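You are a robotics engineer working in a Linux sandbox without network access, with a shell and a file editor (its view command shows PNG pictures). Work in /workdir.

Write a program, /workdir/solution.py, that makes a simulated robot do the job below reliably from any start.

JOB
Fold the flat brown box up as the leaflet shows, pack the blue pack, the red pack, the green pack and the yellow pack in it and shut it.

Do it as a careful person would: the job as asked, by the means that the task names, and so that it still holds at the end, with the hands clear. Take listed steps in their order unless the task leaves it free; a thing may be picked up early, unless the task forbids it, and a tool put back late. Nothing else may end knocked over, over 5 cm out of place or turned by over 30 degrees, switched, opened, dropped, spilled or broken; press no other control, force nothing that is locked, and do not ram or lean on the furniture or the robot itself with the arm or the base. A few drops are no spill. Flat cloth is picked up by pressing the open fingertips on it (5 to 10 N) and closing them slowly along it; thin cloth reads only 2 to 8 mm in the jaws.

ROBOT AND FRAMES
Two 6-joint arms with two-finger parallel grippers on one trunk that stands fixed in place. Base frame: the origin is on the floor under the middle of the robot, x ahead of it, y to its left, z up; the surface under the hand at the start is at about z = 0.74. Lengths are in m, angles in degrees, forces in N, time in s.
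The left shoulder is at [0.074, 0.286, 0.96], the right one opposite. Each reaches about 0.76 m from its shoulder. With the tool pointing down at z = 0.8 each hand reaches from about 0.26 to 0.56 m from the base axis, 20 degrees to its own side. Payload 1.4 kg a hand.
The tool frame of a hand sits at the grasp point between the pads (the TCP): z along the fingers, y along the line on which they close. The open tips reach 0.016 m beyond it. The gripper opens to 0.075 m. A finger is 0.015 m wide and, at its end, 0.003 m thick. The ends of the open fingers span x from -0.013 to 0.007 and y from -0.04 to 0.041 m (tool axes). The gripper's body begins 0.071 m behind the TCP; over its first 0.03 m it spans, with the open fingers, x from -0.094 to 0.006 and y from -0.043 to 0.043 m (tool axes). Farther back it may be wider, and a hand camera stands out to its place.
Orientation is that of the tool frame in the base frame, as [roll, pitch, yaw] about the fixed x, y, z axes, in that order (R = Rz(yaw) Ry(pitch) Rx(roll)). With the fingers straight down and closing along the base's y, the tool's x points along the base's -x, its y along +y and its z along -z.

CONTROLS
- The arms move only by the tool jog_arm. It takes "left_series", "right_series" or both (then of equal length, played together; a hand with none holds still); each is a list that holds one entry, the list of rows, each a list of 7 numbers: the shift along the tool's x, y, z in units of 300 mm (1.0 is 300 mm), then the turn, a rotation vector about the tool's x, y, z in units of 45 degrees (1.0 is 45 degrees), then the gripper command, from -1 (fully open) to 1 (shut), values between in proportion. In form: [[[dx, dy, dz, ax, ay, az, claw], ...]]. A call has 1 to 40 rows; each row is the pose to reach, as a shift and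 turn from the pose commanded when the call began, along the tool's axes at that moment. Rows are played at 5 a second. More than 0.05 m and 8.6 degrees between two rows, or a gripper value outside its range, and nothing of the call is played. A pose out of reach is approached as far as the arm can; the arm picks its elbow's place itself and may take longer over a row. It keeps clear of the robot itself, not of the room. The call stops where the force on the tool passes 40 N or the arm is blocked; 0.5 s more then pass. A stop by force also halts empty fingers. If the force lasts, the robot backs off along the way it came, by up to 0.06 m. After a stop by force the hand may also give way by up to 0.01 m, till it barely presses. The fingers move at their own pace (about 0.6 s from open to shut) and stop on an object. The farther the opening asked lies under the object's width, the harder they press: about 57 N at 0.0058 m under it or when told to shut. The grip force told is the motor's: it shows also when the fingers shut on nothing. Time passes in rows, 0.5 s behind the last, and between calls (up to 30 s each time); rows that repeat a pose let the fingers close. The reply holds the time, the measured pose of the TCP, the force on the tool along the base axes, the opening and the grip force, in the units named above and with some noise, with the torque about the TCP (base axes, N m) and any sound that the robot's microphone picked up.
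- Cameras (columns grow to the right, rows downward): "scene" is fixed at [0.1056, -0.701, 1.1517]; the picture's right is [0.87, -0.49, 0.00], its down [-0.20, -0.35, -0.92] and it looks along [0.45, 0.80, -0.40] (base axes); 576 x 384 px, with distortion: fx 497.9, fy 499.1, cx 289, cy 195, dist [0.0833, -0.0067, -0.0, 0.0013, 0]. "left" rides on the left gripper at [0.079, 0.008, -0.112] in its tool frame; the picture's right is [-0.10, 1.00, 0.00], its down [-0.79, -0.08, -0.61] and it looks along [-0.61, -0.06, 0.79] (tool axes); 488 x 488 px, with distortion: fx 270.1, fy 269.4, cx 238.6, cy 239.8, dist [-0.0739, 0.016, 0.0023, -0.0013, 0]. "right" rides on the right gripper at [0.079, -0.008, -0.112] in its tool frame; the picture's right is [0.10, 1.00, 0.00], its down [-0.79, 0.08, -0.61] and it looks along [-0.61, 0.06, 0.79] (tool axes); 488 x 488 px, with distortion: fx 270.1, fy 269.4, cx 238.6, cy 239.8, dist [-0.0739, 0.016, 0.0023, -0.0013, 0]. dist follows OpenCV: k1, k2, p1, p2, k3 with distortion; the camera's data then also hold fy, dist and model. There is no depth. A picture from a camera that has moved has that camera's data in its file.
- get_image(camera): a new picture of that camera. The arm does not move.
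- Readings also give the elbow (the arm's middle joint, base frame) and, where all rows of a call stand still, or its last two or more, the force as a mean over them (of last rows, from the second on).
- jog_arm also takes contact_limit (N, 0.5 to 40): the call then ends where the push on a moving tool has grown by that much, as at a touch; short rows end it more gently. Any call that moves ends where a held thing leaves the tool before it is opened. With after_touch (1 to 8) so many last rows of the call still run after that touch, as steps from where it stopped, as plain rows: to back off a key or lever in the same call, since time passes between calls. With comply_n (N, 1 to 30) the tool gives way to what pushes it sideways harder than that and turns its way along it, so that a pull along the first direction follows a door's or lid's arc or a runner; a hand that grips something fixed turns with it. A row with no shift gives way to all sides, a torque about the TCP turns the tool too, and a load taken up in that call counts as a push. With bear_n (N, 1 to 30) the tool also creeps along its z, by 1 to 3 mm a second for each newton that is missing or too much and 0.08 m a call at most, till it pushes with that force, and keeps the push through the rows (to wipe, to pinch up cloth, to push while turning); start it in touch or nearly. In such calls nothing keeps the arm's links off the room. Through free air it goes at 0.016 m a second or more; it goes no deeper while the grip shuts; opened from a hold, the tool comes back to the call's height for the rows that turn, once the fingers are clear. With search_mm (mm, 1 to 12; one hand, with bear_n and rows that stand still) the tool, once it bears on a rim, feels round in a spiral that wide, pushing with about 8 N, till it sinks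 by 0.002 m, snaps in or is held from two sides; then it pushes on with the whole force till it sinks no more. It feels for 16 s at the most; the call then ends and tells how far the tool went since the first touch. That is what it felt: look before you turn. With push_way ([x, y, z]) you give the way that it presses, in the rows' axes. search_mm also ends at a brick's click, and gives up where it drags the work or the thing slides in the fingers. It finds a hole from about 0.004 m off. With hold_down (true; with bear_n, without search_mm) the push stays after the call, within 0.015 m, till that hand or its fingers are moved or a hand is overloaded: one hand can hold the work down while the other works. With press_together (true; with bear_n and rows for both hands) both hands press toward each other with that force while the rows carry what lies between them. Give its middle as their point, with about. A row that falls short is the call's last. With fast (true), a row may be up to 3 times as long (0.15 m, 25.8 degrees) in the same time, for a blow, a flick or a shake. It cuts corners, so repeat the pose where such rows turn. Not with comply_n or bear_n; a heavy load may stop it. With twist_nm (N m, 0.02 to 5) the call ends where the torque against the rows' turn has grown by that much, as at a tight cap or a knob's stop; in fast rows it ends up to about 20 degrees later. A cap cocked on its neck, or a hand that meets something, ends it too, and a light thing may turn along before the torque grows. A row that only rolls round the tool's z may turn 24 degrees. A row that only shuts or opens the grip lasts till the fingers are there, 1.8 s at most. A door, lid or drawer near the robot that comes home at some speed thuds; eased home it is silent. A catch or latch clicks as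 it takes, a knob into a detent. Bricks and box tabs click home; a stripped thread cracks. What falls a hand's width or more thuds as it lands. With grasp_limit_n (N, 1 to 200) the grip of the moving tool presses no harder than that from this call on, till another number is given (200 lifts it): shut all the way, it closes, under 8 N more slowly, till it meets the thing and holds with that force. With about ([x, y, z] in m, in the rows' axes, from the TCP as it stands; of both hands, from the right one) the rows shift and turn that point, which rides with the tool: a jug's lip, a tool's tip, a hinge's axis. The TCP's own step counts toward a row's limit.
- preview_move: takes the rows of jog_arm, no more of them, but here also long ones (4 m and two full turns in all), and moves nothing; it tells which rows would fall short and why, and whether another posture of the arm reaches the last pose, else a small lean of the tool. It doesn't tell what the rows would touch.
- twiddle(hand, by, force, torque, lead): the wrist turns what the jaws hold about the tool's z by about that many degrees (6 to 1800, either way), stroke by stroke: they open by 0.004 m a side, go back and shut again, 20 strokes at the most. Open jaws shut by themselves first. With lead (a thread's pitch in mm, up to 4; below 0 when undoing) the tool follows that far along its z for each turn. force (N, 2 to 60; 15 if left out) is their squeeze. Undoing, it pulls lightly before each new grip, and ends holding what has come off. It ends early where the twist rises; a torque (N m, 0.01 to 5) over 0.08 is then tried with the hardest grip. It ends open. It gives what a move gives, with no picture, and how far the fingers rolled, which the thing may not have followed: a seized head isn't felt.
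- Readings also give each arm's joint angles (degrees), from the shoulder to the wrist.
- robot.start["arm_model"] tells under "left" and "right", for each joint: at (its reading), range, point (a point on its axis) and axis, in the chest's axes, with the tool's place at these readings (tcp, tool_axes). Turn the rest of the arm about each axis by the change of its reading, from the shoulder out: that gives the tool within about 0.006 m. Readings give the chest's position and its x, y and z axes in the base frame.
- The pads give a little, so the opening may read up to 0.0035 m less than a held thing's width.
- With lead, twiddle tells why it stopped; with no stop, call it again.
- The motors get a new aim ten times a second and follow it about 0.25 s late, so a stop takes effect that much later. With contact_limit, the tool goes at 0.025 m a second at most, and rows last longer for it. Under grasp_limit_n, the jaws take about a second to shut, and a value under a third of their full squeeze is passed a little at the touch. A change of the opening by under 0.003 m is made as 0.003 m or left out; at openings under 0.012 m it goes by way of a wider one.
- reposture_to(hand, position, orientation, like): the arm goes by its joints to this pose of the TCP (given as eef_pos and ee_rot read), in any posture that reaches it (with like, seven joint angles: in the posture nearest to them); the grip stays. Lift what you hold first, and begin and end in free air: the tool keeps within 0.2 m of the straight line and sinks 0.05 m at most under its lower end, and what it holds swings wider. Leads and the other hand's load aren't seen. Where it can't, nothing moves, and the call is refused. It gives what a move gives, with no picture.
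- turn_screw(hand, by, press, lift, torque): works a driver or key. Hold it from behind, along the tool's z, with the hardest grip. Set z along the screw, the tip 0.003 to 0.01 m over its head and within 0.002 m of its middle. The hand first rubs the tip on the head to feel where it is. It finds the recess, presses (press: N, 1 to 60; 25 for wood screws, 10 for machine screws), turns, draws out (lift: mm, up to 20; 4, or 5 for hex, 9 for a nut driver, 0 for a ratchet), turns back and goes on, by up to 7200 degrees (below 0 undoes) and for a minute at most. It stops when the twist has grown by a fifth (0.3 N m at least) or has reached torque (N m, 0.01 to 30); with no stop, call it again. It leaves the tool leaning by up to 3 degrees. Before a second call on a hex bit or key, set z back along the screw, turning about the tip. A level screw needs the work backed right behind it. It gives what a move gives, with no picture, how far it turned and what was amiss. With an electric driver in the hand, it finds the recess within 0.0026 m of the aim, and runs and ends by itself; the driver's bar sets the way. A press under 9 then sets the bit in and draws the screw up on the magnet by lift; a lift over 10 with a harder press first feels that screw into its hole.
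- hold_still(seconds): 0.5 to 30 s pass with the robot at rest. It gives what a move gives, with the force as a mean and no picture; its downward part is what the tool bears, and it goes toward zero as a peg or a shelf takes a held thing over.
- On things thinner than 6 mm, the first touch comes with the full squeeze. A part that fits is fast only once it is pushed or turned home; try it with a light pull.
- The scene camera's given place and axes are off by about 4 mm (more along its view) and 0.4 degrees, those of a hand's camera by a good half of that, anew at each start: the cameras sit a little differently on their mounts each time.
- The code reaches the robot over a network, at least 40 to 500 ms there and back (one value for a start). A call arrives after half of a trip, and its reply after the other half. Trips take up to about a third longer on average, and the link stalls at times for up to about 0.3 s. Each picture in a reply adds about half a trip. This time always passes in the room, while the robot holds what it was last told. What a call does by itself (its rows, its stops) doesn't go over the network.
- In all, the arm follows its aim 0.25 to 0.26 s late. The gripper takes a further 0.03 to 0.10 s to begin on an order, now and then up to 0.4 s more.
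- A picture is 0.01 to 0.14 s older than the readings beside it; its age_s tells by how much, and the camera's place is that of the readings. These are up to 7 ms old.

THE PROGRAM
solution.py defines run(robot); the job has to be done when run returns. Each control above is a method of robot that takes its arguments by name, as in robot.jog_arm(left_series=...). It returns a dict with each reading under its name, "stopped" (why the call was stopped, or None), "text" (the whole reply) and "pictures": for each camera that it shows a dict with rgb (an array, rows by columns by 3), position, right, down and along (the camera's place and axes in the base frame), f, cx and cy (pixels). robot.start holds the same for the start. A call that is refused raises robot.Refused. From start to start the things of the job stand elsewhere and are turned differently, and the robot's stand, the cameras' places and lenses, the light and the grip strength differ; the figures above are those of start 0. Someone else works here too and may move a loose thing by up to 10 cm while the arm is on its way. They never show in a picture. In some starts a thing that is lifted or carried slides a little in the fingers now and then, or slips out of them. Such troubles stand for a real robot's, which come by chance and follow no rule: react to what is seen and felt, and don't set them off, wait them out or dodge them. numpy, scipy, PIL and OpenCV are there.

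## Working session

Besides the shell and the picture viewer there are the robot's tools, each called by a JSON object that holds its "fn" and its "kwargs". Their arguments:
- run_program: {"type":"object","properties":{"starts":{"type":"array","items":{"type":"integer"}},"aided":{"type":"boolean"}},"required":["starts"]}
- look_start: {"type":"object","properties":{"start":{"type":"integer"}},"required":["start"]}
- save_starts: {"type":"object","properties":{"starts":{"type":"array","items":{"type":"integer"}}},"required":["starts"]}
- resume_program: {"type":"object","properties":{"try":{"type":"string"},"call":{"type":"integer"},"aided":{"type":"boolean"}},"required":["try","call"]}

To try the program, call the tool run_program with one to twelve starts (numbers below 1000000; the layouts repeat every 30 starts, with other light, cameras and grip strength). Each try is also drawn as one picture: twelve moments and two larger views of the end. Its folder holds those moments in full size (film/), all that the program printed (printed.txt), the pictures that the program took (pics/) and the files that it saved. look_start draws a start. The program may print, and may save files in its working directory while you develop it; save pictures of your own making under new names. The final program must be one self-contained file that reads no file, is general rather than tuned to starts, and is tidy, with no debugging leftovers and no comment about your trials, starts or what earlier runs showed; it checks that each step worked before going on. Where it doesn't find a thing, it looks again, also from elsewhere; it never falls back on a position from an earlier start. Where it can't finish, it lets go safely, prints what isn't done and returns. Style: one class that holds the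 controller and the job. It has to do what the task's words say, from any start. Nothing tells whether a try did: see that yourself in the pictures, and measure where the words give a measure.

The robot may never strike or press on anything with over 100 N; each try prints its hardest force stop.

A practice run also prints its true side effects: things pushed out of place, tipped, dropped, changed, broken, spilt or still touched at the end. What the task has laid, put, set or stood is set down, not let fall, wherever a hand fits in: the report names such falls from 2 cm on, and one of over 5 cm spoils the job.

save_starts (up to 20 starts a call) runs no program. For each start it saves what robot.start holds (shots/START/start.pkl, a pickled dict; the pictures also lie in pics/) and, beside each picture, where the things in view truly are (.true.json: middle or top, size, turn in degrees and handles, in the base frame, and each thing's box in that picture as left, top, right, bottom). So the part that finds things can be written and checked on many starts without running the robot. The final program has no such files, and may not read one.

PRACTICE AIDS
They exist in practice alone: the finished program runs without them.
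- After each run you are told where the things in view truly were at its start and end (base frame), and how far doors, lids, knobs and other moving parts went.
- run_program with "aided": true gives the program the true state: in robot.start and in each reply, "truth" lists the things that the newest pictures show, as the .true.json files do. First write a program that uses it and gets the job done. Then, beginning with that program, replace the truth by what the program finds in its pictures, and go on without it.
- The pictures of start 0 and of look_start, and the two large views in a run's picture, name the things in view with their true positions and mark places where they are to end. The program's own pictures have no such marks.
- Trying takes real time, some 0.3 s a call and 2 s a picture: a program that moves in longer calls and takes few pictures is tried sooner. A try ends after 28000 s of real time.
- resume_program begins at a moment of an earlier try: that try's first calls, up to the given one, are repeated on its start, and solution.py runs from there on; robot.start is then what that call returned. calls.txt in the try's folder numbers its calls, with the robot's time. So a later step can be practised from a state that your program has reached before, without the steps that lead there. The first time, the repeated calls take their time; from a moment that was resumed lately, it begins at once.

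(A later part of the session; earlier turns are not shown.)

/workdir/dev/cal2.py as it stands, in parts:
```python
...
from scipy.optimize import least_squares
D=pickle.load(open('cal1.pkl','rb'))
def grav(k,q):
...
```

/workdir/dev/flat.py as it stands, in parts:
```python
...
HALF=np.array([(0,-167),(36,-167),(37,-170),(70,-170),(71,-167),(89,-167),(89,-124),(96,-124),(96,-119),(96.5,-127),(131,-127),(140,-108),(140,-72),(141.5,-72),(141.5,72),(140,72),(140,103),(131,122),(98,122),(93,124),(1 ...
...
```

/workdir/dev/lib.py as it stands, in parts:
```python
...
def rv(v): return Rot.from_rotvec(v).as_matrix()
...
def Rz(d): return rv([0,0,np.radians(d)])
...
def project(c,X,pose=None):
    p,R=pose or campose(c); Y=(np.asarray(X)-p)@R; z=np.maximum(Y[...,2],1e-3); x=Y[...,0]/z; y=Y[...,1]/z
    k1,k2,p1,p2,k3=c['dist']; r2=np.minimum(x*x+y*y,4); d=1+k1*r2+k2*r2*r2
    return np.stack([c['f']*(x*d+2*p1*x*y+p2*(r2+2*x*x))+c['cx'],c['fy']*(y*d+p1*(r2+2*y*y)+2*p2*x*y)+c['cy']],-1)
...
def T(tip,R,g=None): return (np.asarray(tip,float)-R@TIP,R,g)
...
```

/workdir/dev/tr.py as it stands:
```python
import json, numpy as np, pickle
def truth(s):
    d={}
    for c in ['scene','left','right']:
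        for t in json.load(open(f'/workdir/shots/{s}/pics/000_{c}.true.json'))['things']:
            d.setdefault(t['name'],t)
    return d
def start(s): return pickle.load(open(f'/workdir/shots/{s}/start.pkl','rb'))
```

View /workdir/v/a.png

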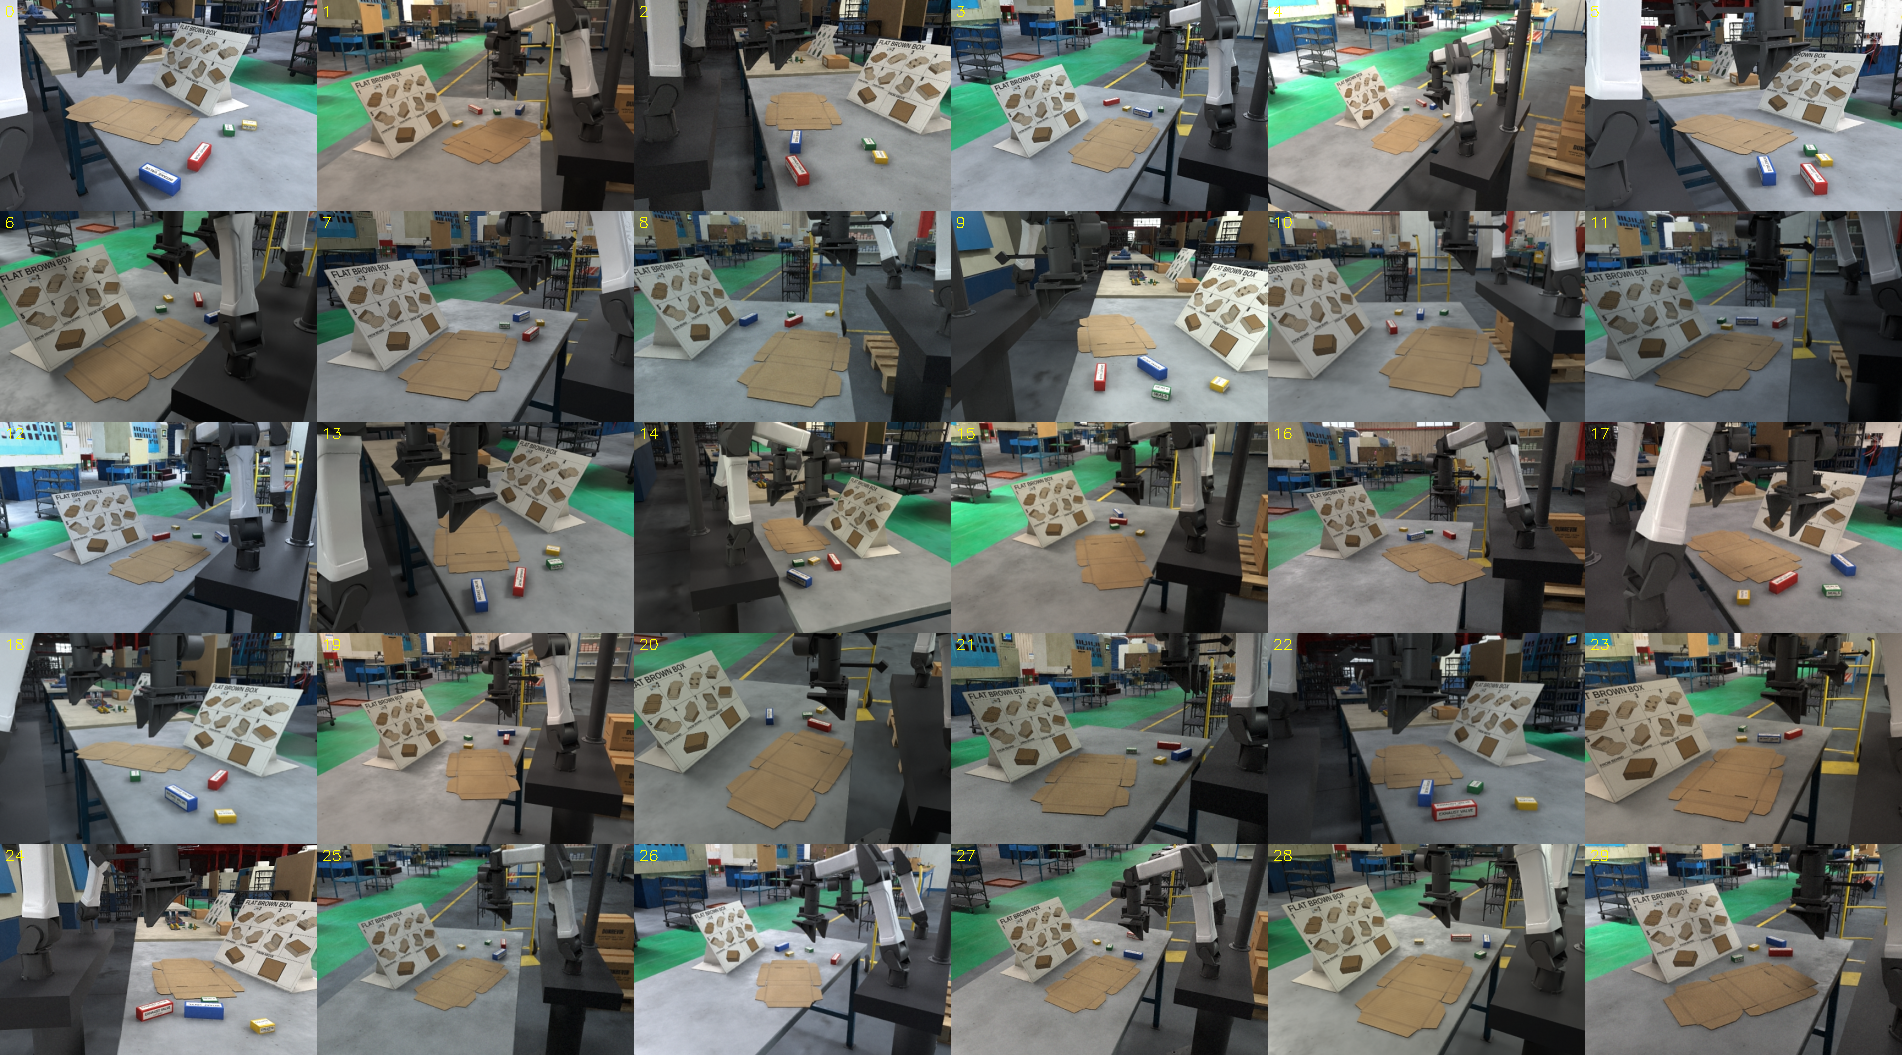

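View /workdir/v/b.png

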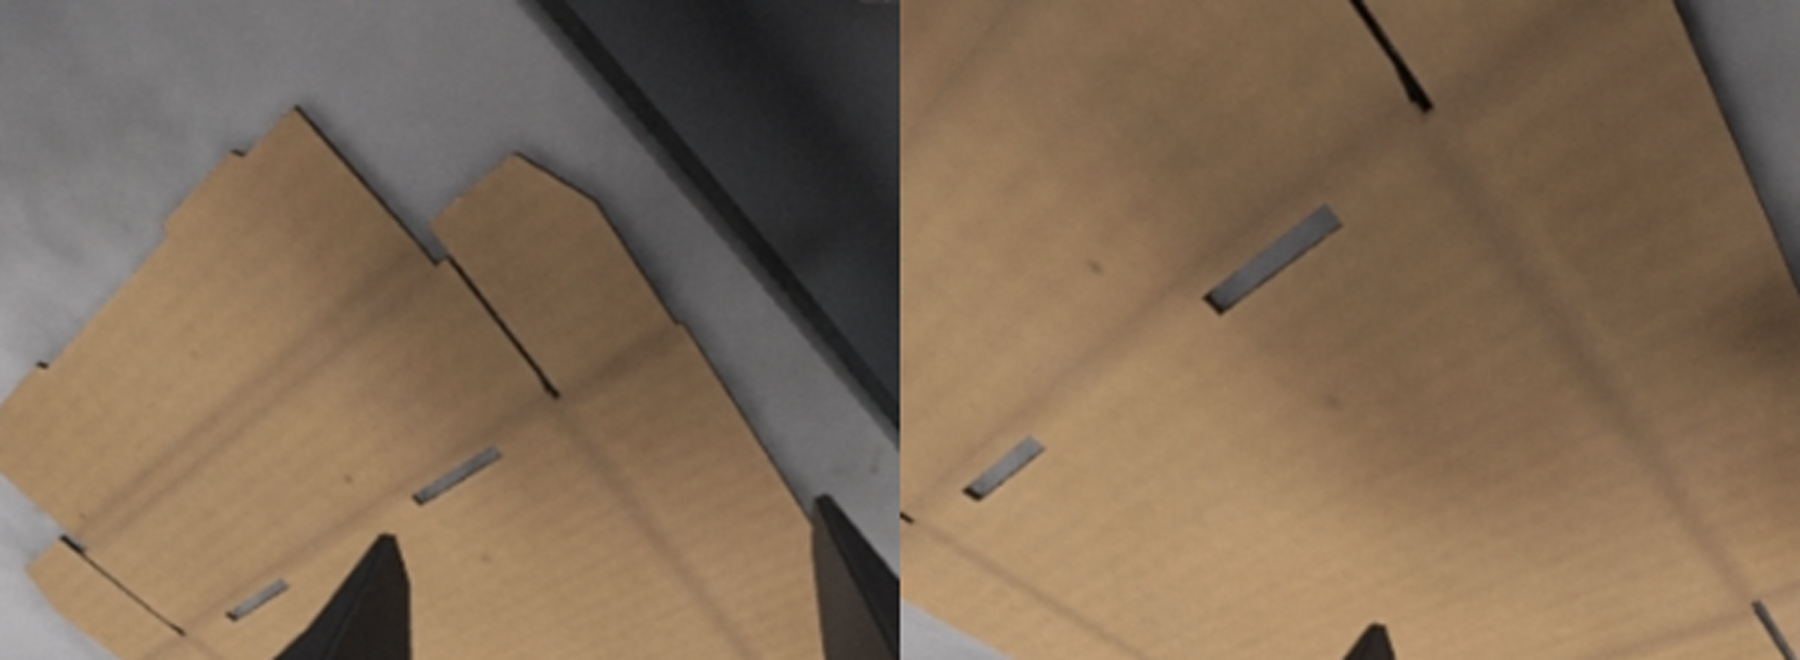

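```bash
cd /workdir/runs; ls 024_start14 020_start14; for r in 019 020 021 022 023 024; do echo == $r; wc -l ${r}_start14/out.txt; done; cat 024_start14/solution.py 2>/dev/null; cat 024_start14/out.txt | cut -c1-220 | head -70
```

```text
020_start14:
calls.txt
film
film.png
log.pkl
out.txt
pics
printed.txt
solution.py

024_start14:
calls.txt
film
film.png
log.pkl
out.txt
pics
printed.txt
solution.py
== 019
17 019_start14/out.txt
== 020
30 020_start14/out.txt
== 021
17 021_start14/out.txt
== 022
14 022_start14/out.txt
== 023
9 023_start14/out.txt
== 024
11 024_start14/out.txt
import sys; sys.path.insert(0,'/workdir/dev')
from lib import *
def run(robot):
    sys.stdout=open('out.txt','w',buffering=1)
    b=resume(robot,'018_start14',8); b.angles('left')
    def wait(t): b.r=robot.hold_still(seconds=t); b.n+=1; b.log.append(None)
    B0,RB,yaw=boxframe(b); B=lambda x,y,z: B0(-x,y,z)
    O=lambda t: tool(yaw,-t,yaw-90)
    y=-.02; t0=-2.8; z0=.0029; L=.045; uh=.0965
    sin=lambda d: np.sin(np.radians(d)); cos=lambda d: np.cos(np.radians(d))
    def W(k,u,z,s,w,Fz=0,g=None,Fu=0):
        return (B(uh+u-k*w/2*cos(s),y,z0+z-k*w/2*sin(s)),O(t0+s),1-w/.0375 if g is None else g,RB@[-Fu,0,-Fz])
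    def st(tag):
        b.pic('left'); a=b.truth['left side']['now']; s=np.degrees(np.arcsin(-b.pose('left')[1][:,2]@RB[:,0]))-t0; w=b.r['left_opening']
        print(tag,'t',b.r['t'],'s %.1f a %.1f'%(s,a),'w',w,'N',b.r['left_finger_force'],'edge-tip %.2f'%(1e3*(L*sin(a)-w*sin(s))),'inner',(b.tip('left')+w/2*RB@[cos(s),0,-sin(s)]).round(4)); return w
    def chord(I,e,s): return I*cos(s)+np.sqrt(max(0,L*L-(e+I*sin(s))**2))
    I=.006
    b.mv(left=[W(-1,-I,.008,0,.06),W(-1,-I,0,0,.06,31)],step=.008); st('down')
    b.mv(left=W(-1,-I,0,0,L+I,31,1),hold=5,grasp_limit_n=26); st('bite')
    for s in (3,6,9,12,14,16,18,20,22,24,26,28,30):
        b.mv(left=W(-1,-I,0,s,chord(I,0,s),31,1),ang=3)
        if st(s)<chord(I,0,s)-.006: break
        if s==8: wait(3)
    b.save()
    9 box ([0.405, 0.094, 0.742], -2.0, 0) {}
down t 15.4 s 1.5 a 0.0 w 0.0597 N 0.1 edge-tip -1.56 inner [0.3061 0.0796 0.7369]
bite t 17.2 s 0.9 a 0.7 w 0.0515 N 24.9 edge-tip -0.26 inner [0.3081 0.0773 0.7384]
3 t 18.3 s 3.0 a 3.5 w 0.0515 N 24.0 edge-tip 0.05 inner [0.3085 0.0773 0.739 ]
6 t 19.1 s 5.9 a 7.1 w 0.0513 N 23.5 edge-tip 0.29 inner [0.3083 0.0769 0.7392]
9 t 20.0 s 8.8 a 10.9 w 0.0511 N 22.6 edge-tip 0.69 inner [0.3089 0.0764 0.74  ]
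12 t 21.5 s 12.0 a 14.4 w 0.0507 N 25.1 edge-tip 0.65 inner [0.309  0.0765 0.7401]
14 t 22.4 s 13.8 a 16.7 w 0.0507 N 24.4 edge-tip 0.84 inner [0.3096 0.0761 0.7408]
16 t 23.4 s 16.0 a 19.3 w 0.0505 N 23.6 edge-tip 0.96 inner [0.3099 0.0757 0.7411]
18 t 24.4 s 17.7 a 21.5 w 0.0503 N 22.4 edge-tip 1.20 inner [0.3102 0.0755 0.7414]
20 t 25.9 s 19.5 a 5.2 w 0.0274 N 0.1 edge-tip -5.07 inner [0.3051 0.0743 0.7425]
```

```bash
cd /workdir/dev; python3 -c "
from tr import *
for k,t in truth(14).items(): print({a:b for a,b in t.items() if a not in ('box',)})
" | cut -c1-330; cat /workdir/runs/023_start14/out.txt /workdir/runs/019_start14/out.txt | cut -c1-160; sed -n 1,12p /workdir/runs/027_start2/calls.txt | cut -c1-200; cat /workdir/runs/019_start14/solution.py
```

```text
{'name': 'flat brown box', 'centre': [0.405, 0.094, 0.741], 'size': [0.193, 0.148, 0.003], 'yaw': -2.0, 'tilt': 0, 'foot_top_z': [0.74, 0.743]}
{'name': 'blue pack', 'centre': [0.277, -0.298, 0.755], 'size': [0.096, 0.031, 0.031], 'yaw': -61.0, 'tilt': 0, 'foot_top_z': [0.74, 0.771]}
{'name': 'flat brown box inside', 'top': [0.405, 0.095, 0.743], 'size': [0.166, 0.111], 'yaw': -2.0}
{'name': 'red pack', 'centre': [0.456, -0.223, 0.754], 'size': [0.096, 0.028, 0.028], 'yaw': 81.0, 'tilt': 0, 'foot_top_z': [0.74, 0.768]}
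{'name': 'green pack', 'centre': [0.317, -0.181, 0.75], 'size': [0.042, 0.032, 0.02], 'yaw': 179.0, 'tilt': 0, 'foot_top_z': [0.74, 0.76]}
{'name': 'yellow pack', 'centre': [0.385, -0.183, 0.749], 'size': [0.042, 0.032, 0.018], 'yaw': 22.0, 'tilt': 0, 'foot_top_z': [0.74, 0.758]}
{'name': 'flat brown box left side', 'centre': [0.285, 0.097, 0.741], 'moves': 'turns', 'axis': [0.03, 1.0, 0.0], 'pivot': [0.308, 0.097, 0.741], 'now': 0.0, 'shut_open': [90.0, 0.0]}
{'name': 'flat brown box left front ear', 'centre': [0.282, -0.002, 0.741], 'handles': [[0.291, -0.024, 0.741]], 'moves': 'turns', 'axis': [-1.0, 0.03, 0.0], 'pivot': [0.283, 0.027, 0.741], 'now': -0.0, 'shut_open': [90.0, 0.0]}
{'name': 'flat brown box left back ear', 'centre': [0.289, 0.194, 0.741], 'handles': [[0.298, 0.212, 0.741]], 'moves': 'turns', 'axis': [1.0, -0.03, 0.0], 'pivot': [0.287, 0.168, 0.741], 'now': 0.0, 'shut_open': [90.0, 0.0]}
{'name': 'flat brown box front wall', 'centre': [0.402, -0.003, 0.741], 'moves': 'turns', 'axis': [-1.0, 0.03, 0.0], 'pivot': [0.402, 0.02, 0.741], 'now': -0.0, 'shut_open': [90.0, 0.0]}
{'name': 'flat brown box wall top', 'centre': [0.401, -0.029, 0.741], 'moves': 'turns', 'axis': [-1.0, 0.03, 0.0], 'pivot': [0.401, -0.025, 0.741], 'now': -0.0, 'shut_open': [90.0, 0.0]}
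{'name': 'flat brown box inner wall', 'centre': [0.4, -0.054, 0.741], 'handles': [[0.399, -0.068, 0.741]], 'moves': 'turns', 'axis': [-1.0, 0.03, 0.0], 'pivot': [0.401, -0.032, 0.741], 'now': 0.0, 'shut_open': [90.0, 0.0]}
{'name': 'flat brown box back wall', 'centre': [0.408, 0.19, 0.741], 'moves': 'turns', 'axis': [1.0, -0.03, 0.0], 'pivot': [0.407, 0.168, 0.741], 'now': -0.0, 'shut_open': [90.0, 0.0]}
{'name': 'flat brown box left lid wing', 'centre': [0.302, 0.288, 0.741], 'handles': [[0.29, 0.299, 0.741]], 'moves': 'turns', 'axis': [0.03, 1.0, 0.0], 'pivot': [0.319, 0.285, 0.741], 'now': 0.0, 'shut_open': [90.0, 0.0]}
{'name': 'flat brown box right side', 'centre': [0.524, 0.09, 0.741], 'moves': 'turns', 'axis': [-0.03, -1.0, 0.0], 'pivot': [0.501, 0.091, 0.741], 'now': 0.0, 'shut_open': [90.0, 0.0]}
{'name': 'flat brown box right front ear', 'centre': [0.52, -0.009, 0.741], 'handles': [[0.515, -0.031, 0.741]], 'moves': 'turns', 'axis': [-1.0, 0.03, 0.0], 'pivot': [0.522, 0.019, 0.741], 'now': -0.0, 'shut_open': [90.0, 0.0]}
    9 box ([0.405, 0.094, 0.742], -2.0, 0) {}
down t 15.2 s 1.2 a 0.0 w 0.0747 N 0.1 edge-tip -1.57 inner [0.3241 0.08   0.7366]
bite t 17.0 s 0.8 a 0.8 w 0.0695 N 23.0 edge-tip -0.34 inner [0.3262 0.0781 0.7382]
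3 t 18.1 s 2.5 a 4.0 w 0.0693 N 22.2 edge-tip 0.11 inner [0.3266 0.0779 0.739 ]
6 t 19.7 s 5.6 a 8.8 w 0.0692 N 25.2 edge-tip 0.13 inner [0.3266 0.0777 0.7393]
9 t 20.5 s 8.2 a 13.5 w 0.0688 N 23.5 edge-tip 0.70 inner [0.3271 0.0772 0.7399]
12 t 22.1 s 11.5 a 18.5 w 0.0682 N 24.6 edge-tip 0.69 inner [0.3273 0.0772 0.7401]
14 t 22.9 s 13.3 a 21.7 w 0.0678 N 22.9 edge-tip 1.05 inner [0.3278 0.0768 0.7407]
16 t 24.5 s 13.9 a 4.6 w 0.0346 N 0.0 edge-tip -4.70 inner [0.3237 0.0748 0.7425]
    10 box ([0.405, 0.094, 0.741], -2.0, 0) {}
 12 l tip [0.293  0.0769 0.7419] err [-3.8 -0.8 -1. ] rot [0.2 0.6 0.1] F [-4.6  0.5 23.1] dq [-0.7  5.6  1.6 -3.  -4.8 -0.9]
0.0701 17.9
    13 box ([0.405, 0.094, 0.741], -2.0, 0) {'left side': 0.9}
4 14 l tip [0.2936 0.0768 0.744 ] err [-3.3 -1.  -1.3] rot [ 0.9 -0.4 -0. ] F [-5.1  0.5 23.4] dq [-1.3  5.6  1.2 -3.9 -4.9 -1.8]
0.0699 16.5
    15 box ([0.405, 0.094, 0.741], -2.0, 0) {'left side': 5.9}
8 16 l tip [0.2942 0.0768 0.7469] err [-3.  -1.  -0.9] rot [ 1.1 -0.2 -0.1] F [-6.   0.2 23.4] dq [-1.2  5.5  1.5 -5.9 -4.  -2.1]
0.0695 19.2
    17 box ([0.405, 0.094, 0.741], -2.0, 0) {'left side': 12.6}
12 18 l tip [0.2951 0.0765 0.7491] err [-2.8 -1.3 -1. ] rot [ 1.  -0.4 -0.2] F [-5.5  0.1 22.9] dq [-1.2  5.7  1.2 -7.2 -3.  -2.5]
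0.069 16.7
    19 box ([0.405, 0.094, 0.741], -2.0, 0) {'left side': 18.8}
16 20 l tip [0.3053 0.0753 0.7487] err [ 6.5 -2.4 -3.8] rot [ 0.1 -1.8 -0.3] F [-2.3  0.7 20.9] dq [-0.6  5.4  1.3 -7.3 -2.5 -2.1]
0.0454 0.0
    21 box ([0.405, 0.094, 0.741], -2.0, 0) {'left side': 5.6}
    24 box ([0.405, 0.094, 0.742], -2.0, 0) {'left side': 5.6}
1 0.1 s get_image
2 2.1 s jog_arm
3 5.7 s jog_arm
4 5.9 s get_image
5 8.1 s jog_arm
6 8.3 s get_image
7 14.0 s jog_arm
8 14.3 s get_image
9 16.8 s jog_arm
10 17.1 s get_image
11 21.4 s jog_arm
12 21.7 s get_image
import sys; sys.path.insert(0,'/workdir/dev')
from lib import *
def run(robot):
    sys.stdout=open('out.txt','w',buffering=1)
    b=resume(robot,'018_start14',9); b.angles('left')
    B0,RB,yaw=boxframe(b); B=lambda x,y,z: B0(-x,y,z)
    O=lambda t: tool(yaw,-t,yaw-90)
    y=-.02; uc=.0965+.0135; t0=-2.1; z0=.0029
    def W(s,w=.07,F=22,g=1): return (B(uc-.0375+w/2*np.cos(np.radians(s)),y,z0+w/2*np.sin(np.radians(s))),O(t0+s),g,[0,0,-F])
    b.mv(left=W(0,.075,g=-1))
    b.mv(left=W(0),hold=8,grasp_limit_n=20); b.show('left'); print(b.r['left_opening'],b.r['left_finger_force']); b.angles('left')
    for s in (4,8,12,16,20,25):
        b.mv(left=W(s,w=b.r['left_opening']),hold=1); b.show('left',s); print(b.r['left_opening'],b.r['left_finger_force']); b.angles('left')
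        if b.r['left_opening']<.055: break
    b.mv(left=W(10,g=-1,F=5),hold=3); b.mv(left=(B(uc,y,.08),None,-1,[0,0,0])); b.angles('left')
    b.save()
```

```bash
cd /workdir/dev; cat > shape.py <<'E'
from lib import *; import cv2
from scipy.ndimage import map_coordinates
D=pickle.load(open('cal1.pkl','rb'))
pics=[]
for run,s,cen,yaw in (('027_start2',2,[.476,.093],-10),('027_start9',9,[.475,.093],9)):
    L=pickle.load(open('/workdir/runs/%s/log.pkl'%run,'rb'))
    for h in H:
        cs=[e['r']['pictures'][h] for e in L if e['kind']=='pic' and e['cam']==h]
        for c,e in zip(cs,D[s,h]): pics.append((c,e,np.r_[cen,.74],Rz(yaw)))
from flat import HALF
V=HALF.copy()
def samples(V):
    P=[];N=[];I=[]
    for i,(a,b) in enumerate(zip(V[:-1],V[1:])):
        L=np.linalg.norm(b-a)
        if L<.0075: continue
        n=max(2,int(L/.004)); t=(np.arange(n)+.5)/n; t=(.002+t*(L-.004))/L
        P.append(a+t[:,None]*(b-a)); N.append(np.tile([(b-a)[1]/L,-(b-a)[0]/L],(n,1))); I.append(np.c_[[i]*n,t])
    P=np.vstack(P);N=np.vstack(N);I=np.vstack(I); return np.r_[P,P*[-1,1]],np.r_[N,N*[-1,1]],np.r_[I,I]
P,N,I=samples(V); off=np.zeros(len(P))
def one(c,pose,cen,Rb,off,th=.003):
    im=c['rgb'].astype('f4'); p0,R0=pose; x=np.zeros(6); ps=lambda x:(p0+x[:3],rv(x[3:])@R0)
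    X=np.c_[P+N*off[:,None],0*P[:,0]]@Rb.T+cen; Nn=np.c_[N,0*N[:,0]]@Rb.T
    facing=((p0-X)*Nn).sum(1)>0; X[:,2]+=np.where(facing,0,th)
    br=(im[...,0]-im[...,2])/(im.sum(2)+30)>.1; k=np.median(im[...,2][br]/im[...,0][br])
    sig=cv2.GaussianBlur(im[...,2]-k*im[...,0],(0,0),.6)
    lum=cv2.blur(im.max(2),(3,3)); dark=cv2.dilate(cv2.morphologyEx((lum<62).astype('u1'),cv2.MORPH_OPEN,np.ones((6,6),'u1')),np.ones((5,5),'u1'))
    for rng in (8,5,3,3):
        uv=project(c,X,ps(x)); n=project(c,X+Nn*.001,ps(x))-uv; t=project(c,X+np.cross([0,0,1],Nn)*.001,ps(x))-uv; t/=np.linalg.norm(t,axis=1)[:,None]
        m=np.c_[t[:,1],-t[:,0]]; m*=np.sign((m*n).sum(1))[:,None]; sc=(m*n).sum(1)
        d=np.arange(-rng-1,rng+1.01,.5); S=uv[:,None]+d[None,:,None]*m[:,None]
        v=map_coordinates(sig,[S[...,1],S[...,0]],order=1,mode='nearest'); g=v[:,2:]-v[:,:-2]; d=d[1:-1]
        j=g[:,1:-1].argmax(1)+1; i=np.arange(len(j)); a,b,e=g[i,j-1],g[i,j],g[i,j+1]
        o=d[j]+.5*np.clip(.5*(a-e)/np.minimum(a-2*b+e,-1e-6),-1,1); tgt=uv+o[:,None]*m
        ok=(b>5)&(tgt>3).all(1)&(tgt<484).all(1); ok&=map_coordinates(dark,[tgt[:,1],tgt[:,0]],order=0)==0
        for it in range(4):
            res=lambda x:((project(c,X[ok],ps(x))-tgt[ok])*m[ok]).sum(1)
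            r=res(x); J=np.stack([(res(x+np.eye(6)[k]*1e-5)-r)/1e-5 for k in range(6)],1); w=1/(1+(r/(rng/5))**2)
            Pr=np.diag(1/np.r_[[.02]*3,[.1]*3]**2); Hs=J.T@(J*w[:,None])+Pr; x-=np.linalg.solve(Hs,J.T@(w*r)+Pr@x)
    r=res(x); return ps(x),ok,r,sc[ok],np.linalg.inv(Hs),facing[ok]
for it in range(8):
    A=[]
    for c,e,cen,Rb in pics:
        if e['n']<90: continue
        e['pose'],ok,r,sc,e['C'],fa=one(c,e['pose'],cen,Rb,off); A.append(np.c_[I[ok],-r/sc,sc,r,fa]); e['n']=ok.sum()
    A=np.vstack(A); print(it,np.median(np.abs(A[:,4])),'facing',np.median(A[A[:,5]>0,2]),np.median(A[A[:,5]==0,2]))
    for i in np.unique(I[:,0]):
        a=A[A[:,0]==i]; m=I[:,0]==i
        if len(a)<10: continue
        lo=np.median(a[a[:,1]<.5,2]); hi=np.median(a[a[:,1]>=.5,2]); off[m]+=np.nan_to_num((lo+hi)/2+(hi-lo)*2*(I[m,1]-.5))/1e3
for i in np.unique(I[:,0]):
    m=np.where(I[:,0]==i)[0]; m=m[:len(m)//2]; print(V[int(i)]*1e3,V[int(i)+1]*1e3,(A[:,0]==i).sum(),((P+N*off[:,None])[m[[0,-1]]]*1e3).round(1).tolist())
pickle.dump(D,open('cal1b.pkl','wb'))
E
python3 shape.py 2>/dev/null; sed -i 's/cal1.pkl/cal1b.pkl/' cal2.py; python3 cal3.py
```

```text
0 0.26173291661195147 facing 0.05263724281912028 0.014129013045518356
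1 0.17593047360751946 facing -0.0008583806261082902 -0.008137725009803289
2 0.1532070237878343 facing -0.0024204016937283152 -0.012397986930061798
3 0.1473932907307083 facing -0.0024287977672114124 -0.01298693342123748
4 0.1437974437509405 facing -0.005359876571017789 -0.011236524712211083
5 0.14031658894981516 facing -0.004191941928042103 -0.010328391674451064
6 0.13857674459487446 facing -0.001993071814979306 -0.007735462366277767
7 0.1364857679178517 facing -0.0024439850201658257 -0.007542114051114636
[   0. -167.] [  36. -167.] 303 [[3.8, -167.2], [32.2, -167.3]]
[  37. -170.] [  70. -170.] 269 [[40.8, -170.4], [66.2, -170.2]]
[  71. -167.] [  89. -167.] 124 [[74.8, -167.3], [85.2, -167.3]]
[  89. -167.] [  89. -124.] 399 [[90.9, -163.0], [93.3, -128.0]]
[  96. -119.] [  96.5 -127. ] 91 [[99.8, -121.8], [99.8, -123.8]]
[  96.5 -127. ] [ 131. -127.] 372 [[100.4, -128.0], [127.1, -128.1]]
[ 131. -127.] [ 140. -108.] 251 [[131.8, -123.3], [137.9, -111.1]]
[ 140. -108.] [140. -72.] 440 [[139.4, -104.2], [139.2, -75.8]]
[141.5 -72. ] [141.5  72. ] 2052 [[141.3, -68.1], [141.3, 68.1]]
[140.  72.] [140. 103.] 396 [[139.3, 75.9], [139.4, 99.1]]
[140. 103.] [131. 122.] 296 [[138.0, 106.1], [131.9, 118.3]]
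[131. 122.] [ 98. 122.] 497 [[127.2, 123.3], [101.8, 123.3]]
[ 93. 124.] [104. 131.] 209 [[95.6, 126.5], [101.3, 128.6]]
[104. 131.] [113. 140.] 171 [[107.1, 132.8], [111.1, 137.0]]
[113. 140.] [122. 152.] 175 [[115.6, 142.8], [119.7, 149.0]]
[122. 152.] [129. 166.] 168 [[123.4, 155.7], [126.9, 162.6]]
[129. 166.] [129. 234.] 804 [[128.7, 169.9], [128.9, 230.1]]
[129. 234.] [ 94. 249.] 364 [[126.1, 237.2], [97.9, 248.1]]
[ 87. 258.] [ 75.  293.5] 310 [[85.5, 261.6], [76.8, 290.0]]
[ 75.  293.5] [  0.  293.5] 647 [[71.0, 293.6], [4.0, 293.6]]
(2, 'left') [45. 23.  6. 83. 16. 12. 51. 14. 47. 10. 48. 16.  4. 20.] [ 0.5 -1.2  1.5 -1.4  1.9  1.1] [-4.  3.  0.] [ 0.7 -0.1 -3.8]
(2, 'left') oc 268 | ocb 275 | ocB 274 | ocbB 278 | oct 279 | ocbt 280 | cbt 455 | ocg 269 | ocl 221 | ocs 279 | ocS 277 | ocL 268 | ocx 268 | ocbl 229 | ocbg 276 | ocbs 281 | ocbS 283 | ocblg 227 | ocblgsS 256 | ocblgsSxB 259
(2, 'right') [ 12. 435.  14.   4.  17.  27.   6. 130.  56.  24.  33.  44.  75.  52.] [-0.5  0.7 -0.5 -4.3 -0.2 -1.1] [0.  2.8 0.6] [-20.7   3.   -1.4]
(2, 'right') oc 514 | ocb 330 | ocB 500 | ocbB 315 | oct 450 | ocbt 336 | cbt 495 | ocg 506 | ocl 511 | ocs 489 | ocS 493 | ocL 434 | ocx 508 | ocbl 300 | ocbg 322 | ocbs 325 | ocbS 331 | ocblg 286 | ocblgsS 318 | ocblgsSxB 317
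(9, 'left') [28. 16. 35. 98. 58. 21.  4. 46. 16.  3.  5. 14.  1.] [-0.  -0.7  0.9  0.7 -0.1  2.4] [-1.4  0.3 -2.2] [ 6.8  1.1 -4.7]
(9, 'left') oc 290 | ocb 242 | ocB 297 | ocbB 252 | oct 295 | ocbt 252 | cbt 344 | ocg 282 | ocl 256 | ocs 285 | ocS 284 | ocL 291 | ocx 292 | ocbl 215 | ocbg 236 | ocbs 247 | ocbS 243 | ocblg 202 | ocblgsS 233 | ocblgsSxB 251
(9, 'right') [  9. 121.   5.  10.  36.   8.  50.  47.  15.] [-0.3  0.9 -0.3 -2.   1.3  0.3] [-2.8 -1.5 -0.5] [-7.7  2.5 -2.3]
(9, 'right') oc 221 | ocb 200 | ocB 203 | ocbB 181 | oct 191 | ocbt 190 | cbt 210 | ocg 216 | ocl 208 | ocs 195 | ocS 206 | ocL 204 | ocx 227 | ocbl 181 | ocbg 203 | ocbs 195 | ocbS 200 | ocblg 186 | ocblgsS 204 | ocblgsSxB 202
```

```bash
cd /workdir/dev; cat >> cal3.py <<'E'
print()
for key,E in D.items():
  E=[e for e in E if e['n']>100]
  for opts in ('ocb','ocbl','ocblg'):
    A=np.array([e['W']@np.hstack([e['B'][o] for o in opts]) for e in E]); y=np.array([e['W']@e['y'] for e in E]); w=np.ones(len(E))
    for it in range(10):
        Hs=np.einsum('n,nij,nik->jk',w,A,A)+np.eye(A.shape[2]); x=np.linalg.solve(Hs,np.einsum('n,nij,ni->j',w,A,y)); r2=((y-A@x)**2).sum(1); w=1/(1+r2/12)
    R=np.array([e['y']-np.hstack([e['B'][o] for o in opts])@x for e in E]); T=np.array([r[:3]+np.cross(r[3:],e['tp']-e['cam'][0]) for r,e in zip(R,E)])
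    print(key,opts,'med tip',(np.median(np.abs(T),0)*1e3).round(1),'max',(np.abs(T).max(0)*1e3).round(1),'rot',np.degrees(np.median(np.abs(R[:,3:]),0)).round(2),'l',np.degrees(x[15:21]*.003).round(2),'g',np.degrees(x[21:]*.005).round(2))
E
python3 cal3.py | tail -12
```

```text
(2, 'left') ocb med tip [0.5 0.8 0.5] max [1.5 1.9 1.4] rot [0.12 0.09 0.16] l [] g []
(2, 'left') ocbl med tip [0.3 0.2 0.5] max [1.4 1.1 1.2] rot [0.1  0.11 0.04] l [-0.19 -0.02 -0.09 -0.08 -0.06 -0.07] g []
(2, 'left') ocblg med tip [0.2 0.2 0.4] max [1.2 1.1 1.3] rot [0.11 0.1  0.04] l [-0.19 -0.06 -0.08 -0.07 -0.06 -0.07] g [ 0.    0.04  0.15  0.16  0.09 -0.23]
(2, 'right') ocb med tip [0.7 0.8 0.9] max [5.9 2.2 2.9] rot [0.1  0.07 0.1 ] l [] g []
(2, 'right') ocbl med tip [0.5 0.5 0.7] max [7.8 1.7 3.5] rot [0.04 0.04 0.09] l [-0.15 -0.1  -0.06 -0.02  0.   -0.09] g []
(2, 'right') ocblg med tip [0.6 0.5 0.5] max [7.6 1.3 2.9] rot [0.05 0.05 0.08] l [-0.15 -0.07 -0.01 -0.03 -0.03 -0.08] g [ 0.    0.19 -0.4   0.16  0.12 -0.02]
(9, 'left') ocb med tip [0.5 0.7 0.5] max [1.9 1.7 1.1] rot [0.15 0.16 0.11] l [] g []
(9, 'left') ocbl med tip [0.3 0.4 0.4] max [1.7 1.2 1.1] rot [0.1  0.14 0.06] l [-0.2  -0.05 -0.08 -0.08 -0.08 -0.09] g []
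(9, 'left') ocblg med tip [0.2 0.3 0.3] max [1.6 1.2 1.7] rot [0.07 0.08 0.08] l [-0.19 -0.06 -0.03 -0.07 -0.07 -0.09] g [ 0.    0.07  0.11  0.39  0.28 -0.14]
(9, 'right') ocb med tip [0.6 0.5 0.8] max [1.2 1.1 2.3] rot [0.08 0.14 0.2 ] l [] g []
(9, 'right') ocbl med tip [0.5 0.5 0.6] max [1.  1.  1.1] rot [0.08 0.09 0.07] l [-0.13 -0.13 -0.1   0.01 -0.12 -0.14] g []
(9, 'right') ocblg med tip [0.5 0.5 0.5] max [0.9 1.2 1.4] rot [0.06 0.1  0.07] l [-0.14 -0.12 -0.09 -0.03 -0.11 -0.12] g [ 0.    0.02  0.11 -0.04  0.17  0.22]
```

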